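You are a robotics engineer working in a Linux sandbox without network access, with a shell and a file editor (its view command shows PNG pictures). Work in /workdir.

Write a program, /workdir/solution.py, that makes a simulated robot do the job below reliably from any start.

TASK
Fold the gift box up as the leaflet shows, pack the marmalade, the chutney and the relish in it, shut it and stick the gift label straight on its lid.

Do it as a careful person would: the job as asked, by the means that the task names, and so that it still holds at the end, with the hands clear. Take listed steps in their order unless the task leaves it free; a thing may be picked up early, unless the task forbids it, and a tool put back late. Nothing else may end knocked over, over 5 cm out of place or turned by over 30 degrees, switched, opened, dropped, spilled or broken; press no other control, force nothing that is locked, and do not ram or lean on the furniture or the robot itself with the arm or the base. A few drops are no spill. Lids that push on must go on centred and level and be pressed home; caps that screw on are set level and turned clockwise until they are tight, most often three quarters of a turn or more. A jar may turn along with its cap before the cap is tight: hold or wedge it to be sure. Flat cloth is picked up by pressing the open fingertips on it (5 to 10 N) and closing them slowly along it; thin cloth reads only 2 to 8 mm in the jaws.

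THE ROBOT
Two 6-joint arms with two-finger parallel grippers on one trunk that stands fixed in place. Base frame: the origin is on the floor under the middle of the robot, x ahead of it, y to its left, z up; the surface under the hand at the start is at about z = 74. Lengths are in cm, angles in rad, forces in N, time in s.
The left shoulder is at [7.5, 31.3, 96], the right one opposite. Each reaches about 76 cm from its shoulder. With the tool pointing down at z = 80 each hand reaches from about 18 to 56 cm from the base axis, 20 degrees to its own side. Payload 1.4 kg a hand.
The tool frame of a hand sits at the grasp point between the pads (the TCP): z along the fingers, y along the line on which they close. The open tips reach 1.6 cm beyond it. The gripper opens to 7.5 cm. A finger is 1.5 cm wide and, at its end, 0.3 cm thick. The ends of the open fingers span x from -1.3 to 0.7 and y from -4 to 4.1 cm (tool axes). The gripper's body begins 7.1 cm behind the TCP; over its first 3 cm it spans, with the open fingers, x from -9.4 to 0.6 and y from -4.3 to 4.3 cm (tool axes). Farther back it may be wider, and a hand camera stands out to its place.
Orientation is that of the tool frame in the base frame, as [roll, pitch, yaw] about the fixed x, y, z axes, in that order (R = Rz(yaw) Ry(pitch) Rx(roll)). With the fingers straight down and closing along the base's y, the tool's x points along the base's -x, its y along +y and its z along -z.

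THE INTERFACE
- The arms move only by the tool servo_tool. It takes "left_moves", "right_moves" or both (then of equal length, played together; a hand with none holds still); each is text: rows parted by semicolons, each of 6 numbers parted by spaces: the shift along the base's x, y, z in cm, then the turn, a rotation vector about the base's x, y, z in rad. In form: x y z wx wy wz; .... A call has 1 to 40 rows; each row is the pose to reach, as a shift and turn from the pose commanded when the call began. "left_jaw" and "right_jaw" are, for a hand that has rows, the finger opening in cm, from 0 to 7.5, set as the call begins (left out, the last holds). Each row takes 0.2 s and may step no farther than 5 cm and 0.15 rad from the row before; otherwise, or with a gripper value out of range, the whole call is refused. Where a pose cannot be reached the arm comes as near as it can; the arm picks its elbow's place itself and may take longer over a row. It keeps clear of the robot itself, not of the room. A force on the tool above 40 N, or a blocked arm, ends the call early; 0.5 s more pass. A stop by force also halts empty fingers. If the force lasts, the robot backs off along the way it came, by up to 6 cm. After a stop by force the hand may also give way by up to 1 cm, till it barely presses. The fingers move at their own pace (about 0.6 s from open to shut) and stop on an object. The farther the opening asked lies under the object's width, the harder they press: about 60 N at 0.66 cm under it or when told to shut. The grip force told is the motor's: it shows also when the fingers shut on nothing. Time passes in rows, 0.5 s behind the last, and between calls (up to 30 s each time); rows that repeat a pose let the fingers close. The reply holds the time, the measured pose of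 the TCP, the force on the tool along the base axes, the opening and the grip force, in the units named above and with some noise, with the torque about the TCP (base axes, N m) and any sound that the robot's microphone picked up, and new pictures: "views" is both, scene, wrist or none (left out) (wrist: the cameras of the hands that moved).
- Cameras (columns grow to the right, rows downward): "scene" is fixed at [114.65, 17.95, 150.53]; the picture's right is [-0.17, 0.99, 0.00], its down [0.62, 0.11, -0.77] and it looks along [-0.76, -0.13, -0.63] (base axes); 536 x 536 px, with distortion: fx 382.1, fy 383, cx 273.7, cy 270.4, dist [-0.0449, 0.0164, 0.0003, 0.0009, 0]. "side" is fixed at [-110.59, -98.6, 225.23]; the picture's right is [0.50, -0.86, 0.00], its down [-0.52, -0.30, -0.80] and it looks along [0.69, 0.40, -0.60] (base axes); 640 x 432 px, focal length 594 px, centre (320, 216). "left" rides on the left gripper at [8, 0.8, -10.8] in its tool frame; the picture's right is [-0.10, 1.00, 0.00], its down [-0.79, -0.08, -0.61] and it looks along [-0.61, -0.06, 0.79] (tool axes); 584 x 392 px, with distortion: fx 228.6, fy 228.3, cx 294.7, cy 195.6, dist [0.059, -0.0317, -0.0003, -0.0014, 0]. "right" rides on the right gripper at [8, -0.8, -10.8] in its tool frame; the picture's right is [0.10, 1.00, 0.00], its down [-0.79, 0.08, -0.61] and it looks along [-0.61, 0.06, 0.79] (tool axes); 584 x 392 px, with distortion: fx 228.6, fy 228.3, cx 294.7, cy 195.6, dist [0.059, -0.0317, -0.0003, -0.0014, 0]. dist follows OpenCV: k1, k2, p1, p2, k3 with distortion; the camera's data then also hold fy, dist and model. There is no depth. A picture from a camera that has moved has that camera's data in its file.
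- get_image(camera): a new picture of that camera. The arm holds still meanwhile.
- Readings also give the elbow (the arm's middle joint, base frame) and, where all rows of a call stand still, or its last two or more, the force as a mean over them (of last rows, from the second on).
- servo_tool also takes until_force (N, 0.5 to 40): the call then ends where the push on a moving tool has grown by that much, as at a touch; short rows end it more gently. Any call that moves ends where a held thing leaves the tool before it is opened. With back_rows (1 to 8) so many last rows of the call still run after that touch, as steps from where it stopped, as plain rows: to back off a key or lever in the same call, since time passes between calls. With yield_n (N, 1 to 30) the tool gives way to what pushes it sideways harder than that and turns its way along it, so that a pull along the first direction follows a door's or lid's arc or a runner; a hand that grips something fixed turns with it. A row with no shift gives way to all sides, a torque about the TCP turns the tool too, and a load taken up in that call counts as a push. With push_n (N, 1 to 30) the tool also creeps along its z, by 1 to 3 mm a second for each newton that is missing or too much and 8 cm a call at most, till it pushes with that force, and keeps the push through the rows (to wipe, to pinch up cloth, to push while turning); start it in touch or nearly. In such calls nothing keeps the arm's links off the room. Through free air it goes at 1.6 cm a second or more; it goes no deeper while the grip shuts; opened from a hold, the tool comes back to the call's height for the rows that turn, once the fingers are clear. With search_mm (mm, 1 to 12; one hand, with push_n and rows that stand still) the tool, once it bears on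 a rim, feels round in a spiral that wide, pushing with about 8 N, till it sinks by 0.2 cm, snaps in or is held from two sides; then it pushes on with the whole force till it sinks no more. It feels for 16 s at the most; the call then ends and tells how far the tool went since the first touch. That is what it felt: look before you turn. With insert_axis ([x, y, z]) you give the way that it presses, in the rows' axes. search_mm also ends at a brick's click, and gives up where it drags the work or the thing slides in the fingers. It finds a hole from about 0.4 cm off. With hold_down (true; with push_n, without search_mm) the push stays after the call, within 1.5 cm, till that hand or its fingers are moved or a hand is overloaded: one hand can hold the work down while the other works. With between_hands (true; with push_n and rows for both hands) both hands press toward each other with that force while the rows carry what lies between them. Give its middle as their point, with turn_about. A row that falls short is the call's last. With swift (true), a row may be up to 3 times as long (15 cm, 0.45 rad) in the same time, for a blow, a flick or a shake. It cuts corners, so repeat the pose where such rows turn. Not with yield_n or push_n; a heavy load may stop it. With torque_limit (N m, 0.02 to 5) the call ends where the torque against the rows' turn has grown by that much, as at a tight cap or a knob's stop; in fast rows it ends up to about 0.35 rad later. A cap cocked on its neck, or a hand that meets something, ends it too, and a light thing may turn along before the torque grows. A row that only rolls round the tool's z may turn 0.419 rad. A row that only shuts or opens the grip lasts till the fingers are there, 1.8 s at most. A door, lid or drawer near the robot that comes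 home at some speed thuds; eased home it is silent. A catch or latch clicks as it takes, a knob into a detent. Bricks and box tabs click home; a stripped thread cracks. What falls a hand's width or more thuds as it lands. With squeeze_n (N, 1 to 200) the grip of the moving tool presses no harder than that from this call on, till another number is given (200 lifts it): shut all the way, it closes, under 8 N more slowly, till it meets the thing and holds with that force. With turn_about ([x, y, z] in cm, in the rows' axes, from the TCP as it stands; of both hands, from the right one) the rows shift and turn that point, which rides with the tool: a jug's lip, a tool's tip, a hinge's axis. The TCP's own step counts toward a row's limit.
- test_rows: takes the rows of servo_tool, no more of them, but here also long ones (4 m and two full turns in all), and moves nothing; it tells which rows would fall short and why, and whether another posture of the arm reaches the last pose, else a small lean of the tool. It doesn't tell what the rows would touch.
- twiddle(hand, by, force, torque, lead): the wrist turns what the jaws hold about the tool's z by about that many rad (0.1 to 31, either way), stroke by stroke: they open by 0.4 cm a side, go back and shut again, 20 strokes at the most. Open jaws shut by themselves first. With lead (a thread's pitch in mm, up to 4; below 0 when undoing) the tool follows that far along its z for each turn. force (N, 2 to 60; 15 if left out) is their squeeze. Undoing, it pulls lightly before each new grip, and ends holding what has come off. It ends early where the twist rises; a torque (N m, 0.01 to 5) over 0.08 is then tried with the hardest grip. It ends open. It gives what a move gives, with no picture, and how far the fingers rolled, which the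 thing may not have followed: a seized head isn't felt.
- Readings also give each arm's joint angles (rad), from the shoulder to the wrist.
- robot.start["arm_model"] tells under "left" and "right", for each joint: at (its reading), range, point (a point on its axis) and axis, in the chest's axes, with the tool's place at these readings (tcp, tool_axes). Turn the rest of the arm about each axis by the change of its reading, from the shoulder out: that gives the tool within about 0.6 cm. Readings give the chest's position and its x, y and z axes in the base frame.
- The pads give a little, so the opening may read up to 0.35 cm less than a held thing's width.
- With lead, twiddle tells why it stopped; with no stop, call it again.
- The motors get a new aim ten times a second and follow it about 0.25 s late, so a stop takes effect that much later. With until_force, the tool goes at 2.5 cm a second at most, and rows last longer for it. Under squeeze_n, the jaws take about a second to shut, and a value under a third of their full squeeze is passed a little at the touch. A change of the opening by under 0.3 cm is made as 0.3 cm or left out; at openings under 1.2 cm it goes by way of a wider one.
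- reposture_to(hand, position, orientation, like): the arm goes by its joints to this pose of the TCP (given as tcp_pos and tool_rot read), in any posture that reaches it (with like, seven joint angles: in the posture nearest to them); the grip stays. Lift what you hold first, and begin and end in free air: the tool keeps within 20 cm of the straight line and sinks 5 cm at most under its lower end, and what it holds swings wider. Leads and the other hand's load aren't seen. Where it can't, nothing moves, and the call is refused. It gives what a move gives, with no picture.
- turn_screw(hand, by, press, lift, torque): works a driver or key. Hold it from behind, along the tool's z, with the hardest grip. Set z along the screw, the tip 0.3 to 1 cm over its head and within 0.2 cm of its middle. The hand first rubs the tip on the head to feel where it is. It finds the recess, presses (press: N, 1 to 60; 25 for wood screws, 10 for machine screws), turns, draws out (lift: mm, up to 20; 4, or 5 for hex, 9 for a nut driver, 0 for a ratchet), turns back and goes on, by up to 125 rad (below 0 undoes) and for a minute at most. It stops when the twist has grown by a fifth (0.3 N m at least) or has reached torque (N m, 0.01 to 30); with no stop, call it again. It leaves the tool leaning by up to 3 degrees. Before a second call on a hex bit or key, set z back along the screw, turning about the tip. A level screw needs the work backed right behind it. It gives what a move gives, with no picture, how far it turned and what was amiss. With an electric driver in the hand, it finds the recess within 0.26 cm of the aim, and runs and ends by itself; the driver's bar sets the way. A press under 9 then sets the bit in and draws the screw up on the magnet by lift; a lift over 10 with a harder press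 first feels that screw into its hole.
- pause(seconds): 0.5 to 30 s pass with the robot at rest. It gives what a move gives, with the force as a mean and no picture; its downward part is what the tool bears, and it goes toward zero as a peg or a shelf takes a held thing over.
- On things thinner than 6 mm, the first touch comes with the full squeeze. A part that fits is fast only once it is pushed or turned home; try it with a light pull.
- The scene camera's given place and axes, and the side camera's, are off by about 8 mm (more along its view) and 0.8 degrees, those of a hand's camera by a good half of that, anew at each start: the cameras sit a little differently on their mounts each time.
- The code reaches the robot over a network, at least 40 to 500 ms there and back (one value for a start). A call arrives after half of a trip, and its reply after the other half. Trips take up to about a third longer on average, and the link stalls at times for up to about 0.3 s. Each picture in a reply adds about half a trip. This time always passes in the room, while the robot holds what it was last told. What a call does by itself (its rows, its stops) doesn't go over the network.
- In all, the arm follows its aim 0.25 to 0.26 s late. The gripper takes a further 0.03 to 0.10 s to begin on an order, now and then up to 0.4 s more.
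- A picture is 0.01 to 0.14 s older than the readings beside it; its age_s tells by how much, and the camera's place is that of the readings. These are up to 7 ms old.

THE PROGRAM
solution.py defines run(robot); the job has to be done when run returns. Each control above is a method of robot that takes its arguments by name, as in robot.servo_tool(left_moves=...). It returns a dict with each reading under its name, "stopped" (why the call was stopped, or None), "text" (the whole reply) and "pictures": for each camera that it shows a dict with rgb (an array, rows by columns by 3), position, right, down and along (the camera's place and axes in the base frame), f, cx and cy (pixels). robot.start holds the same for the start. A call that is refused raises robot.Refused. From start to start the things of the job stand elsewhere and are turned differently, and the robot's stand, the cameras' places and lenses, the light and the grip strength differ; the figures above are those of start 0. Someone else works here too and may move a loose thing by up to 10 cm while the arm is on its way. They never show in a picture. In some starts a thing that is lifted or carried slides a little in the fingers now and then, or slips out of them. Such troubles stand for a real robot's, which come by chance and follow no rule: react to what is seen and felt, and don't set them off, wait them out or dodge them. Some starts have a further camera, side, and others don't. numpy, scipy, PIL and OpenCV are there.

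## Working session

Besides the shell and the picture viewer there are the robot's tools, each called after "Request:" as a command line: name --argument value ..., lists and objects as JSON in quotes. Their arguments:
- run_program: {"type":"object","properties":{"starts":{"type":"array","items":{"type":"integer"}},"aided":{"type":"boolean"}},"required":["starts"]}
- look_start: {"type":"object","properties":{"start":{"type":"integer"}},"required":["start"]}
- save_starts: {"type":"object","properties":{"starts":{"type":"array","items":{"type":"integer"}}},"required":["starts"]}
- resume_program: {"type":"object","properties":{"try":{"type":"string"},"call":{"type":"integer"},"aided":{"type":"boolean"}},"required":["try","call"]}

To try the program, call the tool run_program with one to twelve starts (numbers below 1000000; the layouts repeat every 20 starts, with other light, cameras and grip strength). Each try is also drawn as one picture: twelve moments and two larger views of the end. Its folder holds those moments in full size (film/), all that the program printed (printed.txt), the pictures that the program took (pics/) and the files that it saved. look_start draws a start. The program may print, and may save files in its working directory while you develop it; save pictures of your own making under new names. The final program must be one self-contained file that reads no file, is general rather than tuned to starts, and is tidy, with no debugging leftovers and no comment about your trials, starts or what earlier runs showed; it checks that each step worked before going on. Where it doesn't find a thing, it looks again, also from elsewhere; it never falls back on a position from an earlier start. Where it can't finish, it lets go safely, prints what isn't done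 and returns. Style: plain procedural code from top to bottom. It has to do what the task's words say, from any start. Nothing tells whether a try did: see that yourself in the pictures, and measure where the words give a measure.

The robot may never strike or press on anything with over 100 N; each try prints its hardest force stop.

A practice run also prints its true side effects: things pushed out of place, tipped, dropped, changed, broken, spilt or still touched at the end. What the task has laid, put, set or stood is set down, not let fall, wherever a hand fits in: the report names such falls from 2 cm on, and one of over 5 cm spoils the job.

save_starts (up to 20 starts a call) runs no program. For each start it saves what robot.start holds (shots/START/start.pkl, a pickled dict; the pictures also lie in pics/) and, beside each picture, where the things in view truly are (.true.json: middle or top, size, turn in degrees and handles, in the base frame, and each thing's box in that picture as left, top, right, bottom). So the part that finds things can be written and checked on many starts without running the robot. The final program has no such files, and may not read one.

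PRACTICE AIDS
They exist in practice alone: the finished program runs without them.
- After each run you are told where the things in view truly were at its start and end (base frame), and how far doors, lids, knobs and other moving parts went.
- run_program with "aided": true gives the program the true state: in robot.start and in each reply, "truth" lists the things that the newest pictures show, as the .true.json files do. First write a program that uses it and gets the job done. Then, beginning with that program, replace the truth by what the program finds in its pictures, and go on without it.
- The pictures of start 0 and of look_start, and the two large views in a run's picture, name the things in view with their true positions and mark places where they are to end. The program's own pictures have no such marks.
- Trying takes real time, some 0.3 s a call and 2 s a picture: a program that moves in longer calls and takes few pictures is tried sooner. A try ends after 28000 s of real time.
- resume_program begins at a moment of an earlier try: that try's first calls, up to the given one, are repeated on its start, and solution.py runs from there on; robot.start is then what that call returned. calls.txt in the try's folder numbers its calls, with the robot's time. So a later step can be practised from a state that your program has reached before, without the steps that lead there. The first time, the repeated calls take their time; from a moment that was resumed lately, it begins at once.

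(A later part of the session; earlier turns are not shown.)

```bash
cd /workdir && cat src/a_kin.py src/b_box.py src/c_ctl.py
```

```text
"""Folds the gift box, packs the three jars, shuts the lid and sticks the label on it."""
import re
from collections import Counter, namedtuple
from contextlib import suppress
from copy import deepcopy
from functools import lru_cache, partial
from itertools import combinations, groupby

import cv2
import numpy as np
from scipy.optimize import least_squares
from scipy.spatial.distance import cdist
from scipy.spatial.transform import Rotation

DEG = np.pi / 180
TABLE = 74.0
SIDE = {'left': 1, 'right': -1}
EX, EY, EZ = np.eye(3)
ZERO = np.zeros(3)
S = {}  # what is known of the robot and of the things on the table


class Trouble(Exception):
    """A step could not be done."""


# ---------------------------------------------------------------- poses

def unit(v):
    return np.asarray(v, float) / np.linalg.norm(v, axis=-1, keepdims=True)


def wrap(angle):
    return (angle + np.pi) % (2 * np.pi) - np.pi


def turn(axis, angle):
    """Rotation matrix, or a stack of them, about a unit axis."""
    angle = np.asarray(angle, float)[..., None, None]
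    K = np.array([[0, -axis[2], axis[1]], [axis[2], 0, -axis[0]], [-axis[1], axis[0], 0]])
    return np.eye(3) + np.sin(angle) * K + (1 - np.cos(angle)) * (K @ K)


def rotvec(v):
    return cv2.Rodrigues(np.asarray(v, float))[0]


def logrot(R):
    return Rotation.from_matrix(R).as_rotvec()


def pose(R, p):
    T = np.zeros(np.broadcast_shapes(np.shape(R)[:-2], np.shape(p)[:-1]) + (4, 4))
    T[..., :3, :3], T[..., :3, 3], T[..., 3, 3] = R, p, 1
    return T


def shift(p):
    return pose(np.eye(3), p)


def on_table(x, y, yaw):
    return pose(turn(EZ, yaw), [x, y, TABLE])


def heading(T):
    return np.arctan2(T[1, 0], T[0, 0])


def inv(T):
    return pose(T[:3, :3].T, -T[:3, :3].T @ T[:3, 3])


def apply(T, points):
    points = np.asarray(points, float)
    if T.ndim == 2:
        return (points.reshape(-1, 3) @ T[:3, :3].T + T[:3, 3]).reshape(points.shape)
    return points @ np.swapaxes(T[..., :3, :3], -1, -2) + (T[..., None, :3, 3] if points.ndim > 1 else T[..., :3, 3])


def nudge(T, x):
    return T @ pose(rotvec(x[3:]), x[:3])


def placed(R, p, point):
    """The pose with axes R that has its own point at p."""
    return pose(R, p - R @ np.asarray(point, float))


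# ---------------------------------------------------------------- the arms' kinematics

DOWN = np.diag([-1., 1., -1.])
TIP = np.array([0, 0, 1.6])
Q_LOW = np.array([-2.583, -1.536, 0.035, -1.536, 0.035, -2.059])
Q_HIGH = np.array([3.019, 2.059, 3.054, 1.536, 3.107, 2.059])
AXES = {hand: [-s * EZ, EY, EY, EY, s * EZ, -s * EX] for hand, s in SIDE.items()}
MASSES = [(1, 1.24, [0, 0, 13.2]), (2, 0.85, [12.2, 0, 5.4]), (3, 0.46, [5.8, 0, 3]), (4, 0.35, [3.5, 0, 0]), (5, 0.75, [9, 0, 0])]
STIFFNESS = np.array([8000., 8000, 8000, 1000, 1000, 1000])  # N cm per rad


def links(hand, q):
    """Frames of the six joints and of the tool."""
    places = [[6, 30 * SIDE[hand], 96], [2, 0, 0], [0, 0, 26.4], [24.5, 0, 6], [7.4, 0, 0], [0, 0, 0]]
    frames = [S[hand]['base']]
    for j, zero in enumerate([0, 0, np.pi / 2, 0, np.pi / 2, 0]):
        frames.append(frames[-1] @ pose(turn(AXES[hand][j], q[..., j] - zero), places[j]))
    return frames[1:] + [frames[-1] @ pose(turn(EY, np.pi / 2), [16.63, 0, -4.4])]


def fk(hand, q):
    return links(hand, q)[-1]


def ik(hand, T):
    """Joint angles for tool poses, and the least margin to a limit (below 0: out of reach)."""
    s, T = SIDE[hand], inv(S[hand]['base']) @ T
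    x, y, z = np.moveaxis(apply(T, [-4.4, 0, -16.63]) - [6, 30 * s, 96], -1, 0)
    yaw = np.arctan2(y, x)
    R = turn(EZ, -yaw) @ T[..., :3, :3] @ turn(EY, -np.pi / 2)
    pitch = wrap(np.arctan2(-R[..., 2, 0], R[..., 0, 0]) - np.pi / 2) + np.pi / 2
    aside = np.arcsin(np.clip(R[..., 1, 0], -1, 1))
    R = turn(EZ, -aside) @ turn(EY, -pitch) @ R
    roll = np.arctan2(R[..., 2, 1], R[..., 1, 1])
    out, up = np.hypot(x, y) - 2 - 7.4 * np.cos(pitch), z + 7.4 * np.sin(pitch)
    upper, fore, span = 26.4, np.hypot(24.5, 6), np.hypot(out, up)
    bend = np.arccos(np.clip((span ** 2 - upper ** 2 - fore ** 2) / (2 * upper * fore), -1, 1))
    shoulder = np.arctan2(out, up) - np.arctan2(fore * np.sin(bend), upper + fore * np.cos(bend))
    elbow = bend + np.arctan2(6, 24.5)
    q = np.stack([-s * yaw, shoulder, elbow, pitch - shoulder - elbow + np.pi / 2, np.pi / 2 + s * aside, -s * roll], -1)
    return q, np.minimum(np.minimum(q - Q_LOW, Q_HIGH - q).min(-1), (upper + fore - span) / 10)


def give(hand, q, force, point):
    """How far the joints give when a point of the tool pushes with a force."""
    frames = links(hand, q)
    at = (frames[6][..., :3, :3] @ np.asarray(point)[..., None])[..., 0] + frames[6][..., :3, 3]
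    torques = [(np.cross(at - T[..., :3, 3], force) * (T[..., :3, :3] @ axis)).sum(-1) for T, axis in zip(frames, AXES[hand])]
    return np.stack(torques, -1) / STIFFNESS


def gravity(hand, q):
    """Torques of the arm's own weight, in N m."""
    frames, torques = links(hand, q), np.zeros(6)
    for k, mass, middle in MASSES:
        for j in range(1, k + 1):
            axis, arm = frames[j][:3, :3] @ AXES[hand][j], apply(frames[k], middle) - frames[j][:3, 3]
            torques[j] += 0.0981 * mass * (arm[0] * axis[1] - arm[1] * axis[0])
    return torques


# ---------------------------------------------------------------- the blank
# The box's frame: x from the front wall to the back wall, y to the left, z up from the table.

CARD = 0.28
Panel = namedtuple('Panel', 'parent hinge out corners')  # as it lies flat: a point of its crease, the way from there, its outline


def whole(half):
    return half + [(x, -y) for x, y in half[::-1] if y]


def cut_blank():
    panels = {'base': (None, (0, 0), EX, whole([(-5.65, 9.82), (5.65, 9.82)])),
              'front': ('base', (-5.65, 0), -EX, whole([(-12.1, 9.49), (-5.65, 9.49)])),
              'back': ('base', (5.65, 0), EX, whole([(5.65, 9.49), (12.13, 9.49)])),
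              'lid': ('back', (12.13, 0), EX, whole([(12.13, 8.72), (23.13, 8.72)])),
              'tuck': ('lid', (23.13, 0), EX, whole([(23.13, 8.25), (26.9, 8.25), (27.9, 7.98), (28.63, 7.25), (28.9, 6.25)]))}
    ear = [(6.1, 9.49), (6.1, 14.25), (6.5, 14.67), (10.27, 14.67), (11.78, 12.1), (11.9, 9.49)]
    wing = [(12.4, 8.72), (12.85, 10.45), (13.9, 11.93), (15.4, 13.15), (17.1, 14.25), (20.42, 14.25), (22.4, 8.72)]
    for side, s in SIDE.items():
        for name, parent, x, corners in [('front ear', 'front', -5.65, [(-x, y) for x, y in ear[::-1]]), ('back ear', 'back', 5.65, ear), ('wing', 'lid', 12.13, wing),
                                         ('outer', 'base', 0, [(-5.77, 9.82), (-5.77, 16.33), (5.77, 16.33), (5.77, 9.82)]),
                                         ('top', side + ' outer', 0, [(-5.39, 16.33), (-5.39, 17), (5.39, 17), (5.39, 16.33)]),
                                         ('inner', side + ' top', 0, [(-5.39, 17), (-5.09, 23.2), (5.09, 23.2), (5.39, 17)])]:
            panels[side + ' ' + name] = (parent, (x, s * corners[0][1]), s * EY, [(x, s * y) for x, y in corners[::s]])
    return {name: Panel(parent, np.r_[hinge, CARD / 2], out, np.array(corners)) for name, (parent, hinge, out, corners) in panels.items()}


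PANELS = cut_blank()


@lru_cache(4096)
def hinged(name, degrees):
    panel = PANELS[name]
    return placed(turn([panel.out[1], -panel.out[0], 0], degrees * DEG), panel.hinge, panel.hinge)


def panel_frames(changes=None):
    """For each panel, the pose that takes it from the flat blank to where it is; changes may give other folds (degrees) and another 'box' pose."""
    folds = {**S['folds'], 'box': S['box'], **(changes or {})}
    frames = {None: folds['box']}
    for name, panel in PANELS.items():
        frames[name] = frames[panel.parent] @ hinged(name, folds[name])
    del frames[None]
    return frames


def crease(name, changes=None):
    """Frame on a panel's crease: x along the unfolded panel, y along the crease, z to the side that it folds to."""
    panel = PANELS[name]
    return panel_frames(changes)[panel.parent] @ pose(np.array([panel.out, np.cross(EZ, panel.out), EZ]).T, panel.hinge)


def lying(least=0.97):
    """The panels that are about level."""
    return tuple(name for name, frame in panel_frames().items() if abs(frame[2, 2]) > least)


def folded(degrees):
    return turn(-EY, np.asarray(degrees) * DEG)


def edge_normals(corners):
    along = unit(np.roll(corners, -1, 0) - corners)
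    return np.c_[-along[:, 1], along[:, 0]]


def outside(corners, points):
    """About how far points lie outside a convex, clockwise outline."""
    normals = edge_normals(corners)
    beyond = normals @ np.reshape(points[..., :2], (-1, 2)).T - (corners * normals).sum(1)[:, None]
    return beyond.max(0).reshape(points.shape[:-1])


def panel_length(name):
    return ((PANELS[name].corners - PANELS[name].hinge[:2]) @ PANELS[name].out[:2]).max()


def roll(side):
    """How far a side's inner wall is turned against its outer wall."""
    return S['folds'][side + ' top'] + S['folds'][side + ' inner']


def locked(side):
    return S[side]['clicked'] and S['folds'][side + ' outer'] > 75


def fast(name):
    """Whether a crease is held at a right angle by the locked sides."""
    side = name.split()[0]
    return all(map(locked, SIDE)) if name in ('front', 'back') else side in SIDE and locked(side) and 'wing' not in name


def rest_after(name, degrees):
    """Where a panel springs back to from an angle."""
    return max(S['folds'][name], 0.58 * (degrees - 14)) if degrees >= 0 else min(S['folds'][name], 0.58 * (degrees + 14))


def resistance(name, degrees, farthest=None):
    """The torque, in N cm, with which a crease resists being held at an angle, also on the way back from a farther one; it softens as it takes a set."""
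    panel, rest = PANELS[name], rest_after(name, farthest or degrees)
    return np.ptp(panel.corners @ panel.out[1::-1]) * (np.interp(max(abs(rest), S['worn'][name]), [0, 27], [0.073, 0.0125]) * (degrees - rest) + 0.08 * np.sign(degrees - (farthest or rest)))


def note_fold(name, degrees):
    S['folds'][name] = rest_after(name, degrees)
    S['worn'][name] = max(S['worn'][name], abs(S['folds'][name]))


# ---------------------------------------------------------------- room to move

def balls(xs, ys, zs, radius, margin):
    return [(x, y, z, radius, margin) for x in xs for y in ys for z in zs]


FINGER = np.array(balls([-.3, .3], [.15], [1.35], .3, .2) + balls([-1.1, -.4, .2], [.2], [.5], .4, .25) + balls([-2, -1, .1], [.35], [-.6], .5, .3)
                  + balls([-3.1, -1.6, -.1], [.5], [-1.9], .7, .4) + balls([-4.4, -2.4, -.4], [.85], [-3.3], 1, .5)
                  + balls([-6.6, -4.6, -2.6, -.7], [1.25], [-4.9], 1.3, .6) + balls([-8.2, -5.7, -3.2, -.9], [1.4], [-6.4], 1.6, .7))
PALM = np.array(balls([-8, -5.6, -3.2, -.9], [-2.9, 0, 2.9], [-7.4], 1.7, .7) + balls([-4.4], [0], [-10.5, -13.5, -16.6], 3.3, .9)
                + balls([0, 2, 4, 6], [0], [-12.4], 1.2, .9) + balls([8.6], [0], [-11.8], 2.1, .9))
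WRIST = np.array([(3.7, 0, 1, 3.6, 1.2), (3.2, 0, 6.5, 3.8, 1.2), (7.4, 0, 6.5, 4.1, 1.2)])
FOREARM = np.array([(0, 0, 0, 6.5, 1.2), (4.5, 0, 5, 5.2, 1.2), (24.5, 0, 6, 4.5, 1.2)] + balls([8, 12, 16, 20], [0], [6], 3.8, 1.2))
LOAD = np.array([(-4.4, 0, -12, 3.1, 1)])  # while the hand is empty, this ball lies within it
RADII, MARGINS = np.concatenate([FINGER, FINGER, PALM, LOAD, WRIST, FOREARM])[:, 3:].T
ON_FINGER = np.arange(len(RADII)) < 2 * len(FINGER)
ON_CAMERA = 2 * len(FINGER) + len(PALM) - 1
BULKY = (RADII > 0.9) | (RADII < 0.35)
Block = namedtuple('Block', 'pose low high')
TRUNK = [Block(np.eye(4), [-8, -43, 80], [17, 43, 86]), Block(np.eye(4), [-5, -5, 80], [5, 5, 200])]

# A tool pose, the jaws' opening, the push and the tool's point that gives it, the folds that differ there and the panels that the fingers may touch.
Step = namedtuple('Step', 'pose jaw force point folds touch', defaults=(0, ZERO, TIP, None, ()))


def other(hand):
    return 'left' if hand == 'right' else 'right'


def body(hand, q, jaw):
    """Middles of the balls that cover the arm from its elbow on."""
    frames = links(hand, q)
    finger = FINGER[:, :3] + np.multiply.outer(jaw, EY / 2)[..., None, :]
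    parts = [(6, finger), (6, finger * [1, -1, 1]), (6, PALM[:, :3]), (6, [S[hand]['load']]), (3, WRIST[:, :3]), (2, FOREARM[:, :3])]
    return np.concatenate([apply(frames[k], points) for k, points in parts], -2)


def block_distance(block, points):
    points = np.moveaxis(apply(inv(block.pose), points), -1, 0)
    beyond = np.array([np.maximum(low - part, part - high) for part, low, high in zip(points, block.low, block.high)])
    return np.sqrt((np.maximum(beyond, 0) ** 2).sum(0)) + np.minimum(beyond.max(0), 0)


def panel_distance(name, frame, points):
    points = apply(inv(frame), points)
    return np.hypot(np.maximum(outside(PANELS[name].corners, points), 0), points[..., 2] - CARD / 2) - CARD / 2


def arms_gap(middles, others):
    these = middles[..., BULKY, :]
    gaps = (cdist(others[BULKY], these.reshape(-1, 3)) - RADII[BULKY, None]).min(0)
    return (gaps.reshape(these.shape[:-1]) - RADII[BULKY]).min(-1)


def bodies(hand, step):
    """The arm's balls as they truly are and as they are commanded, and the least margin to a joint's limit."""
    q, margin = ik(hand, step.pose)
    middles = body(hand, q, step.jaw)
    q = q - S[hand]['offset'] + (give(hand, q, step.force, step.point) if np.any(step.force) else 0)
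    aimed = apply(inv(S[hand]['base']), body(hand, q, step.jaw))
    return middles, aimed, np.minimum(margin, np.minimum(q - Q_LOW, Q_HIGH - q).min(-1))


def arms_slack(these, those):
    return np.minimum(arms_gap(these[0], those[0]) - 1.5, arms_gap(these[1], those[1]) - 2.5)


def card_slack(middles, frames, touch):
    gaps = [panel_distance(name, frame, middles) + (name in touch) * ON_FINGER * 9 for name, frame in frames.items()]
    return (np.min(gaps, 0) - RADII - MARGINS).min(-1)


def slack(hand, step, alone=False):
    """Room to spare, in cm, for a step or a stack of like steps; below 0 the arm is too near to something or to a limit."""
    middles, aimed, margin = bodies(hand, step)
    gaps = np.min([middles[..., 2] - TABLE + 0.6 * ON_FINGER] + [block_distance(block, middles) - S['caution'] for block in S['blocks'].values()], 0)
    own = np.linalg.norm(aimed[..., ON_CAMERA, None, :] - aimed[..., -len(FOREARM):, :], axis=-1) - RADII[ON_CAMERA] - FOREARM[:, 3]
    borne = 1 - outside(S['table'], step.pose[..., :3, 3]) + 999 * (np.asarray(step.force)[..., 2] > -5)
    return np.min([(gaps - RADII - MARGINS).min(-1), borne, card_slack(middles, panel_frames(step.folds), step.touch), 20 * margin - 1 - S['caution'], own.min(-1) - 0.5]
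                  + [(block_distance(block, points) - RADII).min(-1) - 0.8 - S['caution'] for block in TRUNK for points in (middles, aimed)]
                  + ([] if alone else [arms_slack((middles, aimed), S[other(hand)]['body'])]), 0)


def slack_of_reachable(hand, step, wanted=True, alone=False):
    spare = np.full(len(step.pose), -9.0)
    able = wanted & (ik(hand, step.pose)[1] > 0.04)
    if able.any():
        parts = [np.asarray(part)[able] if np.ndim(part) > plain else part for part, plain in zip(step, (2, 0, 1, 1))]
        spare[able] = slack(hand, Step(*parts, *step[4:]), alone)
    return spare


def tightness(spare):
    return np.exp(-2 * np.maximum(spare, -8))


def rate(hand, plans, alone):
    """The room that each of several plans with like steps has at each step; alone leaves the other arm aside."""
    spare = [np.zeros(len(plans))]
    for steps in zip(*plans):
        stack = Step(*(np.array(part) for part in list(zip(*steps))[:4]), *steps[0][4:])
        spare.append(slack_of_reachable(hand, stack, spare[-1] > -2, alone))
    return np.array(spare[1:])


def joint_distance(a, b):
    return np.linalg.norm((a - b) * [40, 40, 35, 25, 20, 10], axis=-1)


def joint_line(a, b, spacing):
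    return np.linspace(a, b, int(joint_distance(a, b) / spacing) + 2)[1:]


def find_way(hand, start, goal, jaw):
    """Joint angles to pass through on a free way: two random trees are grown till they meet, and the corners are cut."""
    def spare(q):
        return slack(hand, Step(fk(hand, q), jaw))
    ends = [(q, spare(q) - 0.15) for q in (start, goal)]

    def free(a, b):
        q = joint_line(a, b, 1.0)
        return (spare(q) >= np.min([np.minimum(room + 0.06 * joint_distance(q, end), 1.0) for end, room in ends], 0)).all()
    if free(start, goal):
        return [goal]
    chance = np.random.default_rng(0)
    trees = [[[start]], [[goal]]]
    for count in range(3000):
        tree, far_tree = trees[count % 2], trees[1 - count % 2]
        branch = tree[chance.integers(len(tree))]
        size = chance.choice([2, 5, 10])
        T = fk(hand, branch[-1])
        q, margin = ik(hand, pose(rotvec(chance.normal(0, 0.03 * size, 3)) @ T[:3, :3], T[:3, 3] + size * (chance.normal(0, 0.7, 3) + 0.6 * EZ)))
        if margin < 0.1 or not free(branch[-1], q):
            continue
        tree.append(branch + [q])
        for far in sorted(far_tree, key=lambda far: joint_distance(far[-1], q))[:3]:
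            if free(q, far[-1]):
                way = (tree[-1] + far[::-1])[::-1 if count % 2 else 1]
                short, at = [], 0
                while at < len(way) - 1:
                    at = next(k for k in range(len(way) - 1, at, -1) if k == at + 1 or free(way[at], way[k]))
                    short.append(way[at])
                return short
    raise Trouble('the %s hand finds no free way' % hand)


# ---------------------------------------------------------------- moving the soft arms

FLEX = np.array([0, 0.03, 0.01, 0.19, 0.26, 0]) * DEG  # bend that the motors don't read, per N m
PLAY = np.array([0.17, 0.03, 0.03, 0.11, 0.15, 0]) * DEG  # and play that they don't read
DRAG = np.array([0.35, 1.15, 1.05, 0.85, 0.95, 0.87]) * DEG  # how far friction keeps each joint behind its aim


def motor_angles(hand):
    return np.delete(np.array(S['reply'][hand + '_joint angles']), 2)


def unread(hand, q):
    torques = gravity(hand, q)
    return S[hand]['offset'] + FLEX * torques + PLAY * np.r_[-S[hand]['swung'], np.tanh(20 * torques[1:])]


def true_angles(hand):
    q = motor_angles(hand)
    return q + unread(hand, q)


def where(hand):
    return fk(hand, true_angles(hand)) if S['robot'] else S[hand]['goal'].pose


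def as_read(hand, q):
    return inv(S[hand]['base']) @ fk(hand, q)


def opening(hand):
    return S['reply'][hand + '_finger_gap'] if S['robot'] else S[hand]['goal'].jaw


def check(condition, complaint):
    """In a rehearsal, all goes as planned."""
    if S['robot'] and not condition:
        raise Trouble(complaint)


def set_goal(hand, step):
    S[hand].update(goal=step, body=bodies(hand, step))


def anchor(hand):
    """Gives the arm its present pose as an absolute aim, so that later rows start from a known pose."""
    q = np.clip(motor_angles(hand), Q_LOW + 0.02, Q_HIGH - 0.02)
    T = as_read(hand, q)
    with suppress(S['robot'].Refused):
        S['reply'] = S['robot'].reposture_to(hand=hand, position=T[:3, 3].tolist(), like=np.insert(q, 2, 0).tolist(),
                                             orientation=Rotation.from_matrix(T[:3, :3]).as_euler('xyz').tolist())
    S[hand].update(aim=T, want=q, way=np.zeros(6))
    set_goal(hand, S[hand]['goal']._replace(pose=where(hand), force=ZERO))


def begin(robot):
    start = robot.start
    cameras = {name: camera_pose(picture) for name, picture in start['pictures'].items()}
    S.update(robot=robot, reply=start, cameras=cameras, caution=0, retry=0, tries=Counter(), views=[], blocks={}, table=rectangle(0, 99, 99), folds=dict.fromkeys(PANELS, 0), worn=dict.fromkeys(PANELS, 0), most=dict.fromkeys(PANELS, 0))
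    for hand in SIDE:
        T = pose(Rotation.from_euler('xyz', start[hand + '_tool_rot']).as_matrix(), start[hand + '_tcp_pos'])
        S[hand] = dict(offset=np.zeros(6), base=np.eye(4), stand=np.eye(4), swung=0, mount=inv(T) @ cameras.pop(hand), drag=DRAG, bias=np.zeros(6),
                       goal=Step(T, opening(hand)), holding=False, laden=False, clicked=False, load=LOAD[0, :3])
        anchor(hand)


def between(A, B, t):
    return placed(rotvec(t * logrot(B[:3, :3] @ A[:3, :3].T)) @ A[:3, :3], (1 - t) * apply(A, TIP) + t * apply(B, TIP), TIP)


def apart(A, B):
    return max(np.linalg.norm(apply(A, p) - apply(B, p)) for p in (TIP, ZERO)), np.linalg.norm(logrot(B[:3, :3] @ A[:3, :3].T))


def aim_for(hand, T, force, point):
    """The pose to command so that the tool truly comes to T against the joints' friction and pushes with force."""
    arm = S[hand]
    q = ik(hand, T)[0]
    q = q - unread(hand, q) + give(hand, q, force, point)
    change = (q - arm['want']) / (0.15 * DEG)
    arm.update(way=np.clip(arm['way'] + change, -1, 1), swung=np.clip(arm['swung'] + 0.3 * change[0], -1, 1), want=q)
    drag = arm['drag'] * [1, 0.28 + 0.1 * abs(gravity(hand, q)[1]), 1, 1, 1, 1]
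    return as_read(hand, np.clip(q + arm['way'] * drag + arm['bias'], Q_LOW + 0.005, Q_HIGH - 0.005))


def rows_to(aims):
    """The aims of each hand, with as many aims between them as the limits on a row ask for."""
    rows = {hand: [S[hand]['aim']] for hand in aims}
    for together in zip(*aims.values()):
        count = max(int(max(length / 4.6, angle / 0.145)) + 1 for length, angle in (apart(rows[hand][-1], T) for hand, T in zip(aims, together)))
        for hand, T in zip(aims, together):
            rows[hand] += [between(rows[hand][-1], T, (k + 1) / count) for k in range(count)]
    return {hand: poses[1:] for hand, poses in rows.items()}


def send(aims, **options):
    """Plays lists of aims, one list for each hand. Card that only brushes past both fingers can stop a call, which is then taken up again."""
    actor = S[next(iter(aims))]
    while S['robot'] and all(aims.values()):
        rows = rows_to(aims)
        for hand in rows:
            start, part = S[hand]['aim'], rows[hand][:40]
            options[hand + '_moves'] = '; '.join(' '.join('%.5f' % v for v in np.r_[T[:3, 3] - start[:3, 3], logrot(T[:3, :3] @ start[:3, :3].T)]) for T in part)
            S[hand]['aim'] = part[-1]
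        reply = S['reply'] = S['robot'].servo_tool(**options)
        stop, done = reply['stopped'], 40
        actor['clicked'] |= 'click' in reply['text']
        if any(float(cm) + 8 * float(rad) > 1.5 for cm, rad in re.findall(r'short by ([\d.]+) cm and ([\d.]+) rad', reply['text'])):
            stop = 'out of reach'
        if stop:
            rows = {hand: rows.get(hand, [S[hand]['aim']] * max(map(len, rows.values()))) for hand in SIDE}
            goals = {hand: S[hand]['goal'] for hand in SIDE}
            for hand in SIDE:
                anchor(hand)
            lost = re.search(r'(\d*) \((\w+) hand\): the held thing left', stop)
            if not lost or S[lost[2]]['laden']:
                raise Trouble('a move ended early: ' + stop)
            done = int(lost[1] or len(part)) - 1
            for hand in SIDE:
                set_goal(hand, goals[hand])
        aims = {hand: poses[done:] for hand, poses in rows.items()}


def move(ways, pace=1.0, spin=0.035, rest=1, **options):
    """Takes hands through lists of steps, at pace cm and spin rad a row; the jaws go to the last step's opening at once. A hand that holds the box pushes back."""
    if not S['robot']:
        for hand, steps in ways.items():
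            set_goal(hand, steps[-1])
        return
    for hand, steps in list(ways.items()):
        holder = S[other(hand)]
        if holder['holding'] and not holder['goal'].jaw and any(np.any(step.force) for step in steps + [S[hand]['goal']]):
            ways.setdefault(other(hand), [holder['goal']._replace(force=np.r_[-step.force[:2], holder['goal'].force[2]]) for step in steps])
    aims = {hand: [] for hand in ways}
    for hand in ways:
        S[hand]['want'] = motor_angles(hand)
        if ways[hand][-1].jaw != S[hand]['goal'].jaw:
            options[hand + '_jaw'] = float(np.clip(ways[hand][-1].jaw, 0, 7.5))
    for together in zip(*ways.values()):
        legs = [(hand, S[hand]['goal'], step) for hand, step in zip(ways, together)]
        count = max(int(max(*np.divide(apart(a.pose, b.pose), [pace, spin]), np.linalg.norm(b.force - a.force) / 3) - 1e-6) + 1 for _, a, b in legs)
        for hand, a, b in legs:
            aims[hand] += [aim_for(hand, between(a.pose, b.pose, t), a.force + t * (b.force - a.force), b.point) for t in np.arange(1, count + 1) / count]
            set_goal(hand, b)
    send({hand: rows + rows[-1:] * rest for hand, rows in aims.items()}, **options)


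def play(hand, steps, **options):
    """Takes a hand through steps, with a call for each opening of the jaws."""
    for _, part in groupby(steps, lambda step: step.jaw):
        move({hand: list(part)}, **options)


def set_jaw(hand, jaw, rows=3, **options):
    """Moves the fingers alone."""
    set_goal(hand, S[hand]['goal']._replace(jaw=jaw))
    send({hand: [S[hand]['aim']] * rows}, **{hand + '_jaw': float(np.clip(jaw, 0, 7.5))}, **options)


def let_go(hand):
    """Takes a hand off the card that it presses or grips."""
    arm, goal = S[hand], S[hand]['goal']
    arm['holding'] = False
    if (goal.touch or np.any(goal.force)) and not arm['laden']:
        jaw = max(goal.jaw, 3.5 * bool(goal.touch))
        if jaw > goal.jaw or np.any(goal.force):
            move({hand: [Step(goal.pose, jaw)]}, rest=0, squeeze_n=200)
        ends = np.array([shift(far * unit(up * EZ - goal.pose[:3, 2])) @ goal.pose for far in (4, 8) for up in (0, 0.5, 3)])
        room = slack(hand, Step(np.r_[ends, [goal.pose]], jaw))
        if min(room[-1], slack(hand, Step(goal.pose))) < 0.2:
            move({hand: [Step(ends[np.argmax(np.minimum(room[:-1], 0.2))], jaw)]}, rest=0)
        set_goal(hand, Step(*arm['goal'][:2]))


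def route(hand, step):
    """Joint angles, one set for each row, that take a hand through free air to a step."""
    way = [true_angles(hand)]
    way += find_way(hand, way[0], ik(hand, step.pose)[0], step.jaw)
    rows = [way[:1]]
    for a, b in zip(way, way[1:]):
        poses = fk(hand, np.linspace(a, b, 13))
        paces = np.interp(apply(poses, TIP)[1:, 2] - TABLE, [1.5, 5], [1.5, 4])
        spent = np.cumsum([0] + [max(np.divide(apart(*pair), [pace, 0.135])) + 1e-6 for pace, *pair in zip(paces, poses, poses[1:])])
        rows += [a + np.outer(np.interp(np.linspace(0, spent[-1], int(spent[-1]) + 2)[1:], spent, np.linspace(0, 1, 13)), b - a), [b]]
    return np.concatenate(rows)


def stagger(routes, jaws):
    """Routes of one length, in which the second hand sets out as early as it safely may."""
    (first, these), (second, those) = routes.items()
    gaps = np.array([arms_gap(body(second, those, jaws[second]), middles) for middles in body(first, these, jaws[first])])
    for wait in range(len(these)):
        times = np.arange(max(len(these), wait + len(those)))
        i, j = np.minimum(times, len(these) - 1), np.clip(times - wait, 0, len(those) - 1)
        if (gaps[i, j] > 6)[(i < len(these) - 1) & (j > 0)].all():
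            return {first: these[i], second: those[j]}


def hindered(hand, steps):
    return min(arms_slack(bodies(hand, step), S[other(hand)]['body']) for step in steps) < 1.5


def busy(hand):
    return S[hand]['laden'] or bool(S[hand]['goal'].touch) or np.any(S[hand]['goal'].force)


def travel(plans):
    """Takes hands through free air to the first of their steps, and an idle hand out of the way of those steps."""
    hands = sorted(plans, key=lambda hand: hindered(hand, plans[hand][:1]))
    for hand in hands:
        let_go(hand)
        S[hand]['base'] = S[hand]['stand']
    if not busy(other(hands[0])) and hindered(hands[0], plans[hands[0]][:1 if hands[1:] else None]):
        park(other(hands[0]))
    starts, jaws, routes = {hand: Step(where(hand), S[hand]['goal'].jaw) for hand in hands}, {hand: plans[hand][0].jaw for hand in hands}, {}
    for hand in hands:
        routes[hand] = S['robot'] and route(hand, plans[hand][0])
        set_goal(hand, Step(*plans[hand][0][:2]))
    if S['robot']:
        for hand in hands:
            set_goal(hand, starts[hand])
        rows = stagger(routes, jaws) if hands[1:] else routes
        move({hand: [Step(T, jaws[hand]) for T in fk(hand, rows[hand][1:])] for hand in hands}, pace=4.5, spin=0.145, rest=0, squeeze_n=200)
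        for hand in hands:
            learn_friction(hand, routes[hand][-1] - routes[hand][-5:][0])


def carry(hand, steps, load):
    """Travels with a thing in the fingers; load is its middle in the tool's frame."""
    S[hand]['load'] = load
    try:
        travel({hand: [step._replace(jaw=0) for step in steps]})
    finally:
        S[hand]['load'] = LOAD[0, :3]


def learn_friction(hand, moved):
    """Adapts the model of the joints' friction to where a free move has ended."""
    arm = S[hand]
    miss = np.clip(arm['want'] - motor_angles(hand), -0.8 * DEG, 0.8 * DEG) * (arm['way'] * moved > 2 * DEG)
    arm['drag'] = np.clip(arm['drag'] + 0.15 * miss * arm['way'], 0.5 * DRAG, 1.7 * DRAG)
    arm['bias'] = np.clip(arm['bias'] + 0.15 * miss, -0.5 * DEG, 0.5 * DEG)


def parked(hand):
    return Step(pose(DOWN, [30, 38 * SIDE[hand], 98]), S[hand]['goal'].jaw)


def park(hand):
    travel({hand: [parked(hand)]})


def lag(hand):
    goal = S[hand]['goal']
    return apply(goal.pose, goal.point) - apply(where(hand), goal.point)


def follow(hand, steps, **options):
    """Takes a hand through steps one by one, pushing the harder the more it has fallen behind."""
    extra = ZERO
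    for step in steps:
        move({hand: [step._replace(force=step.force + extra)]}, rest=0, **options)
        extra = 0.9 * extra + 1.6 * lag(hand)
        extra = extra / max(1, np.linalg.norm(extra) / 6)
```

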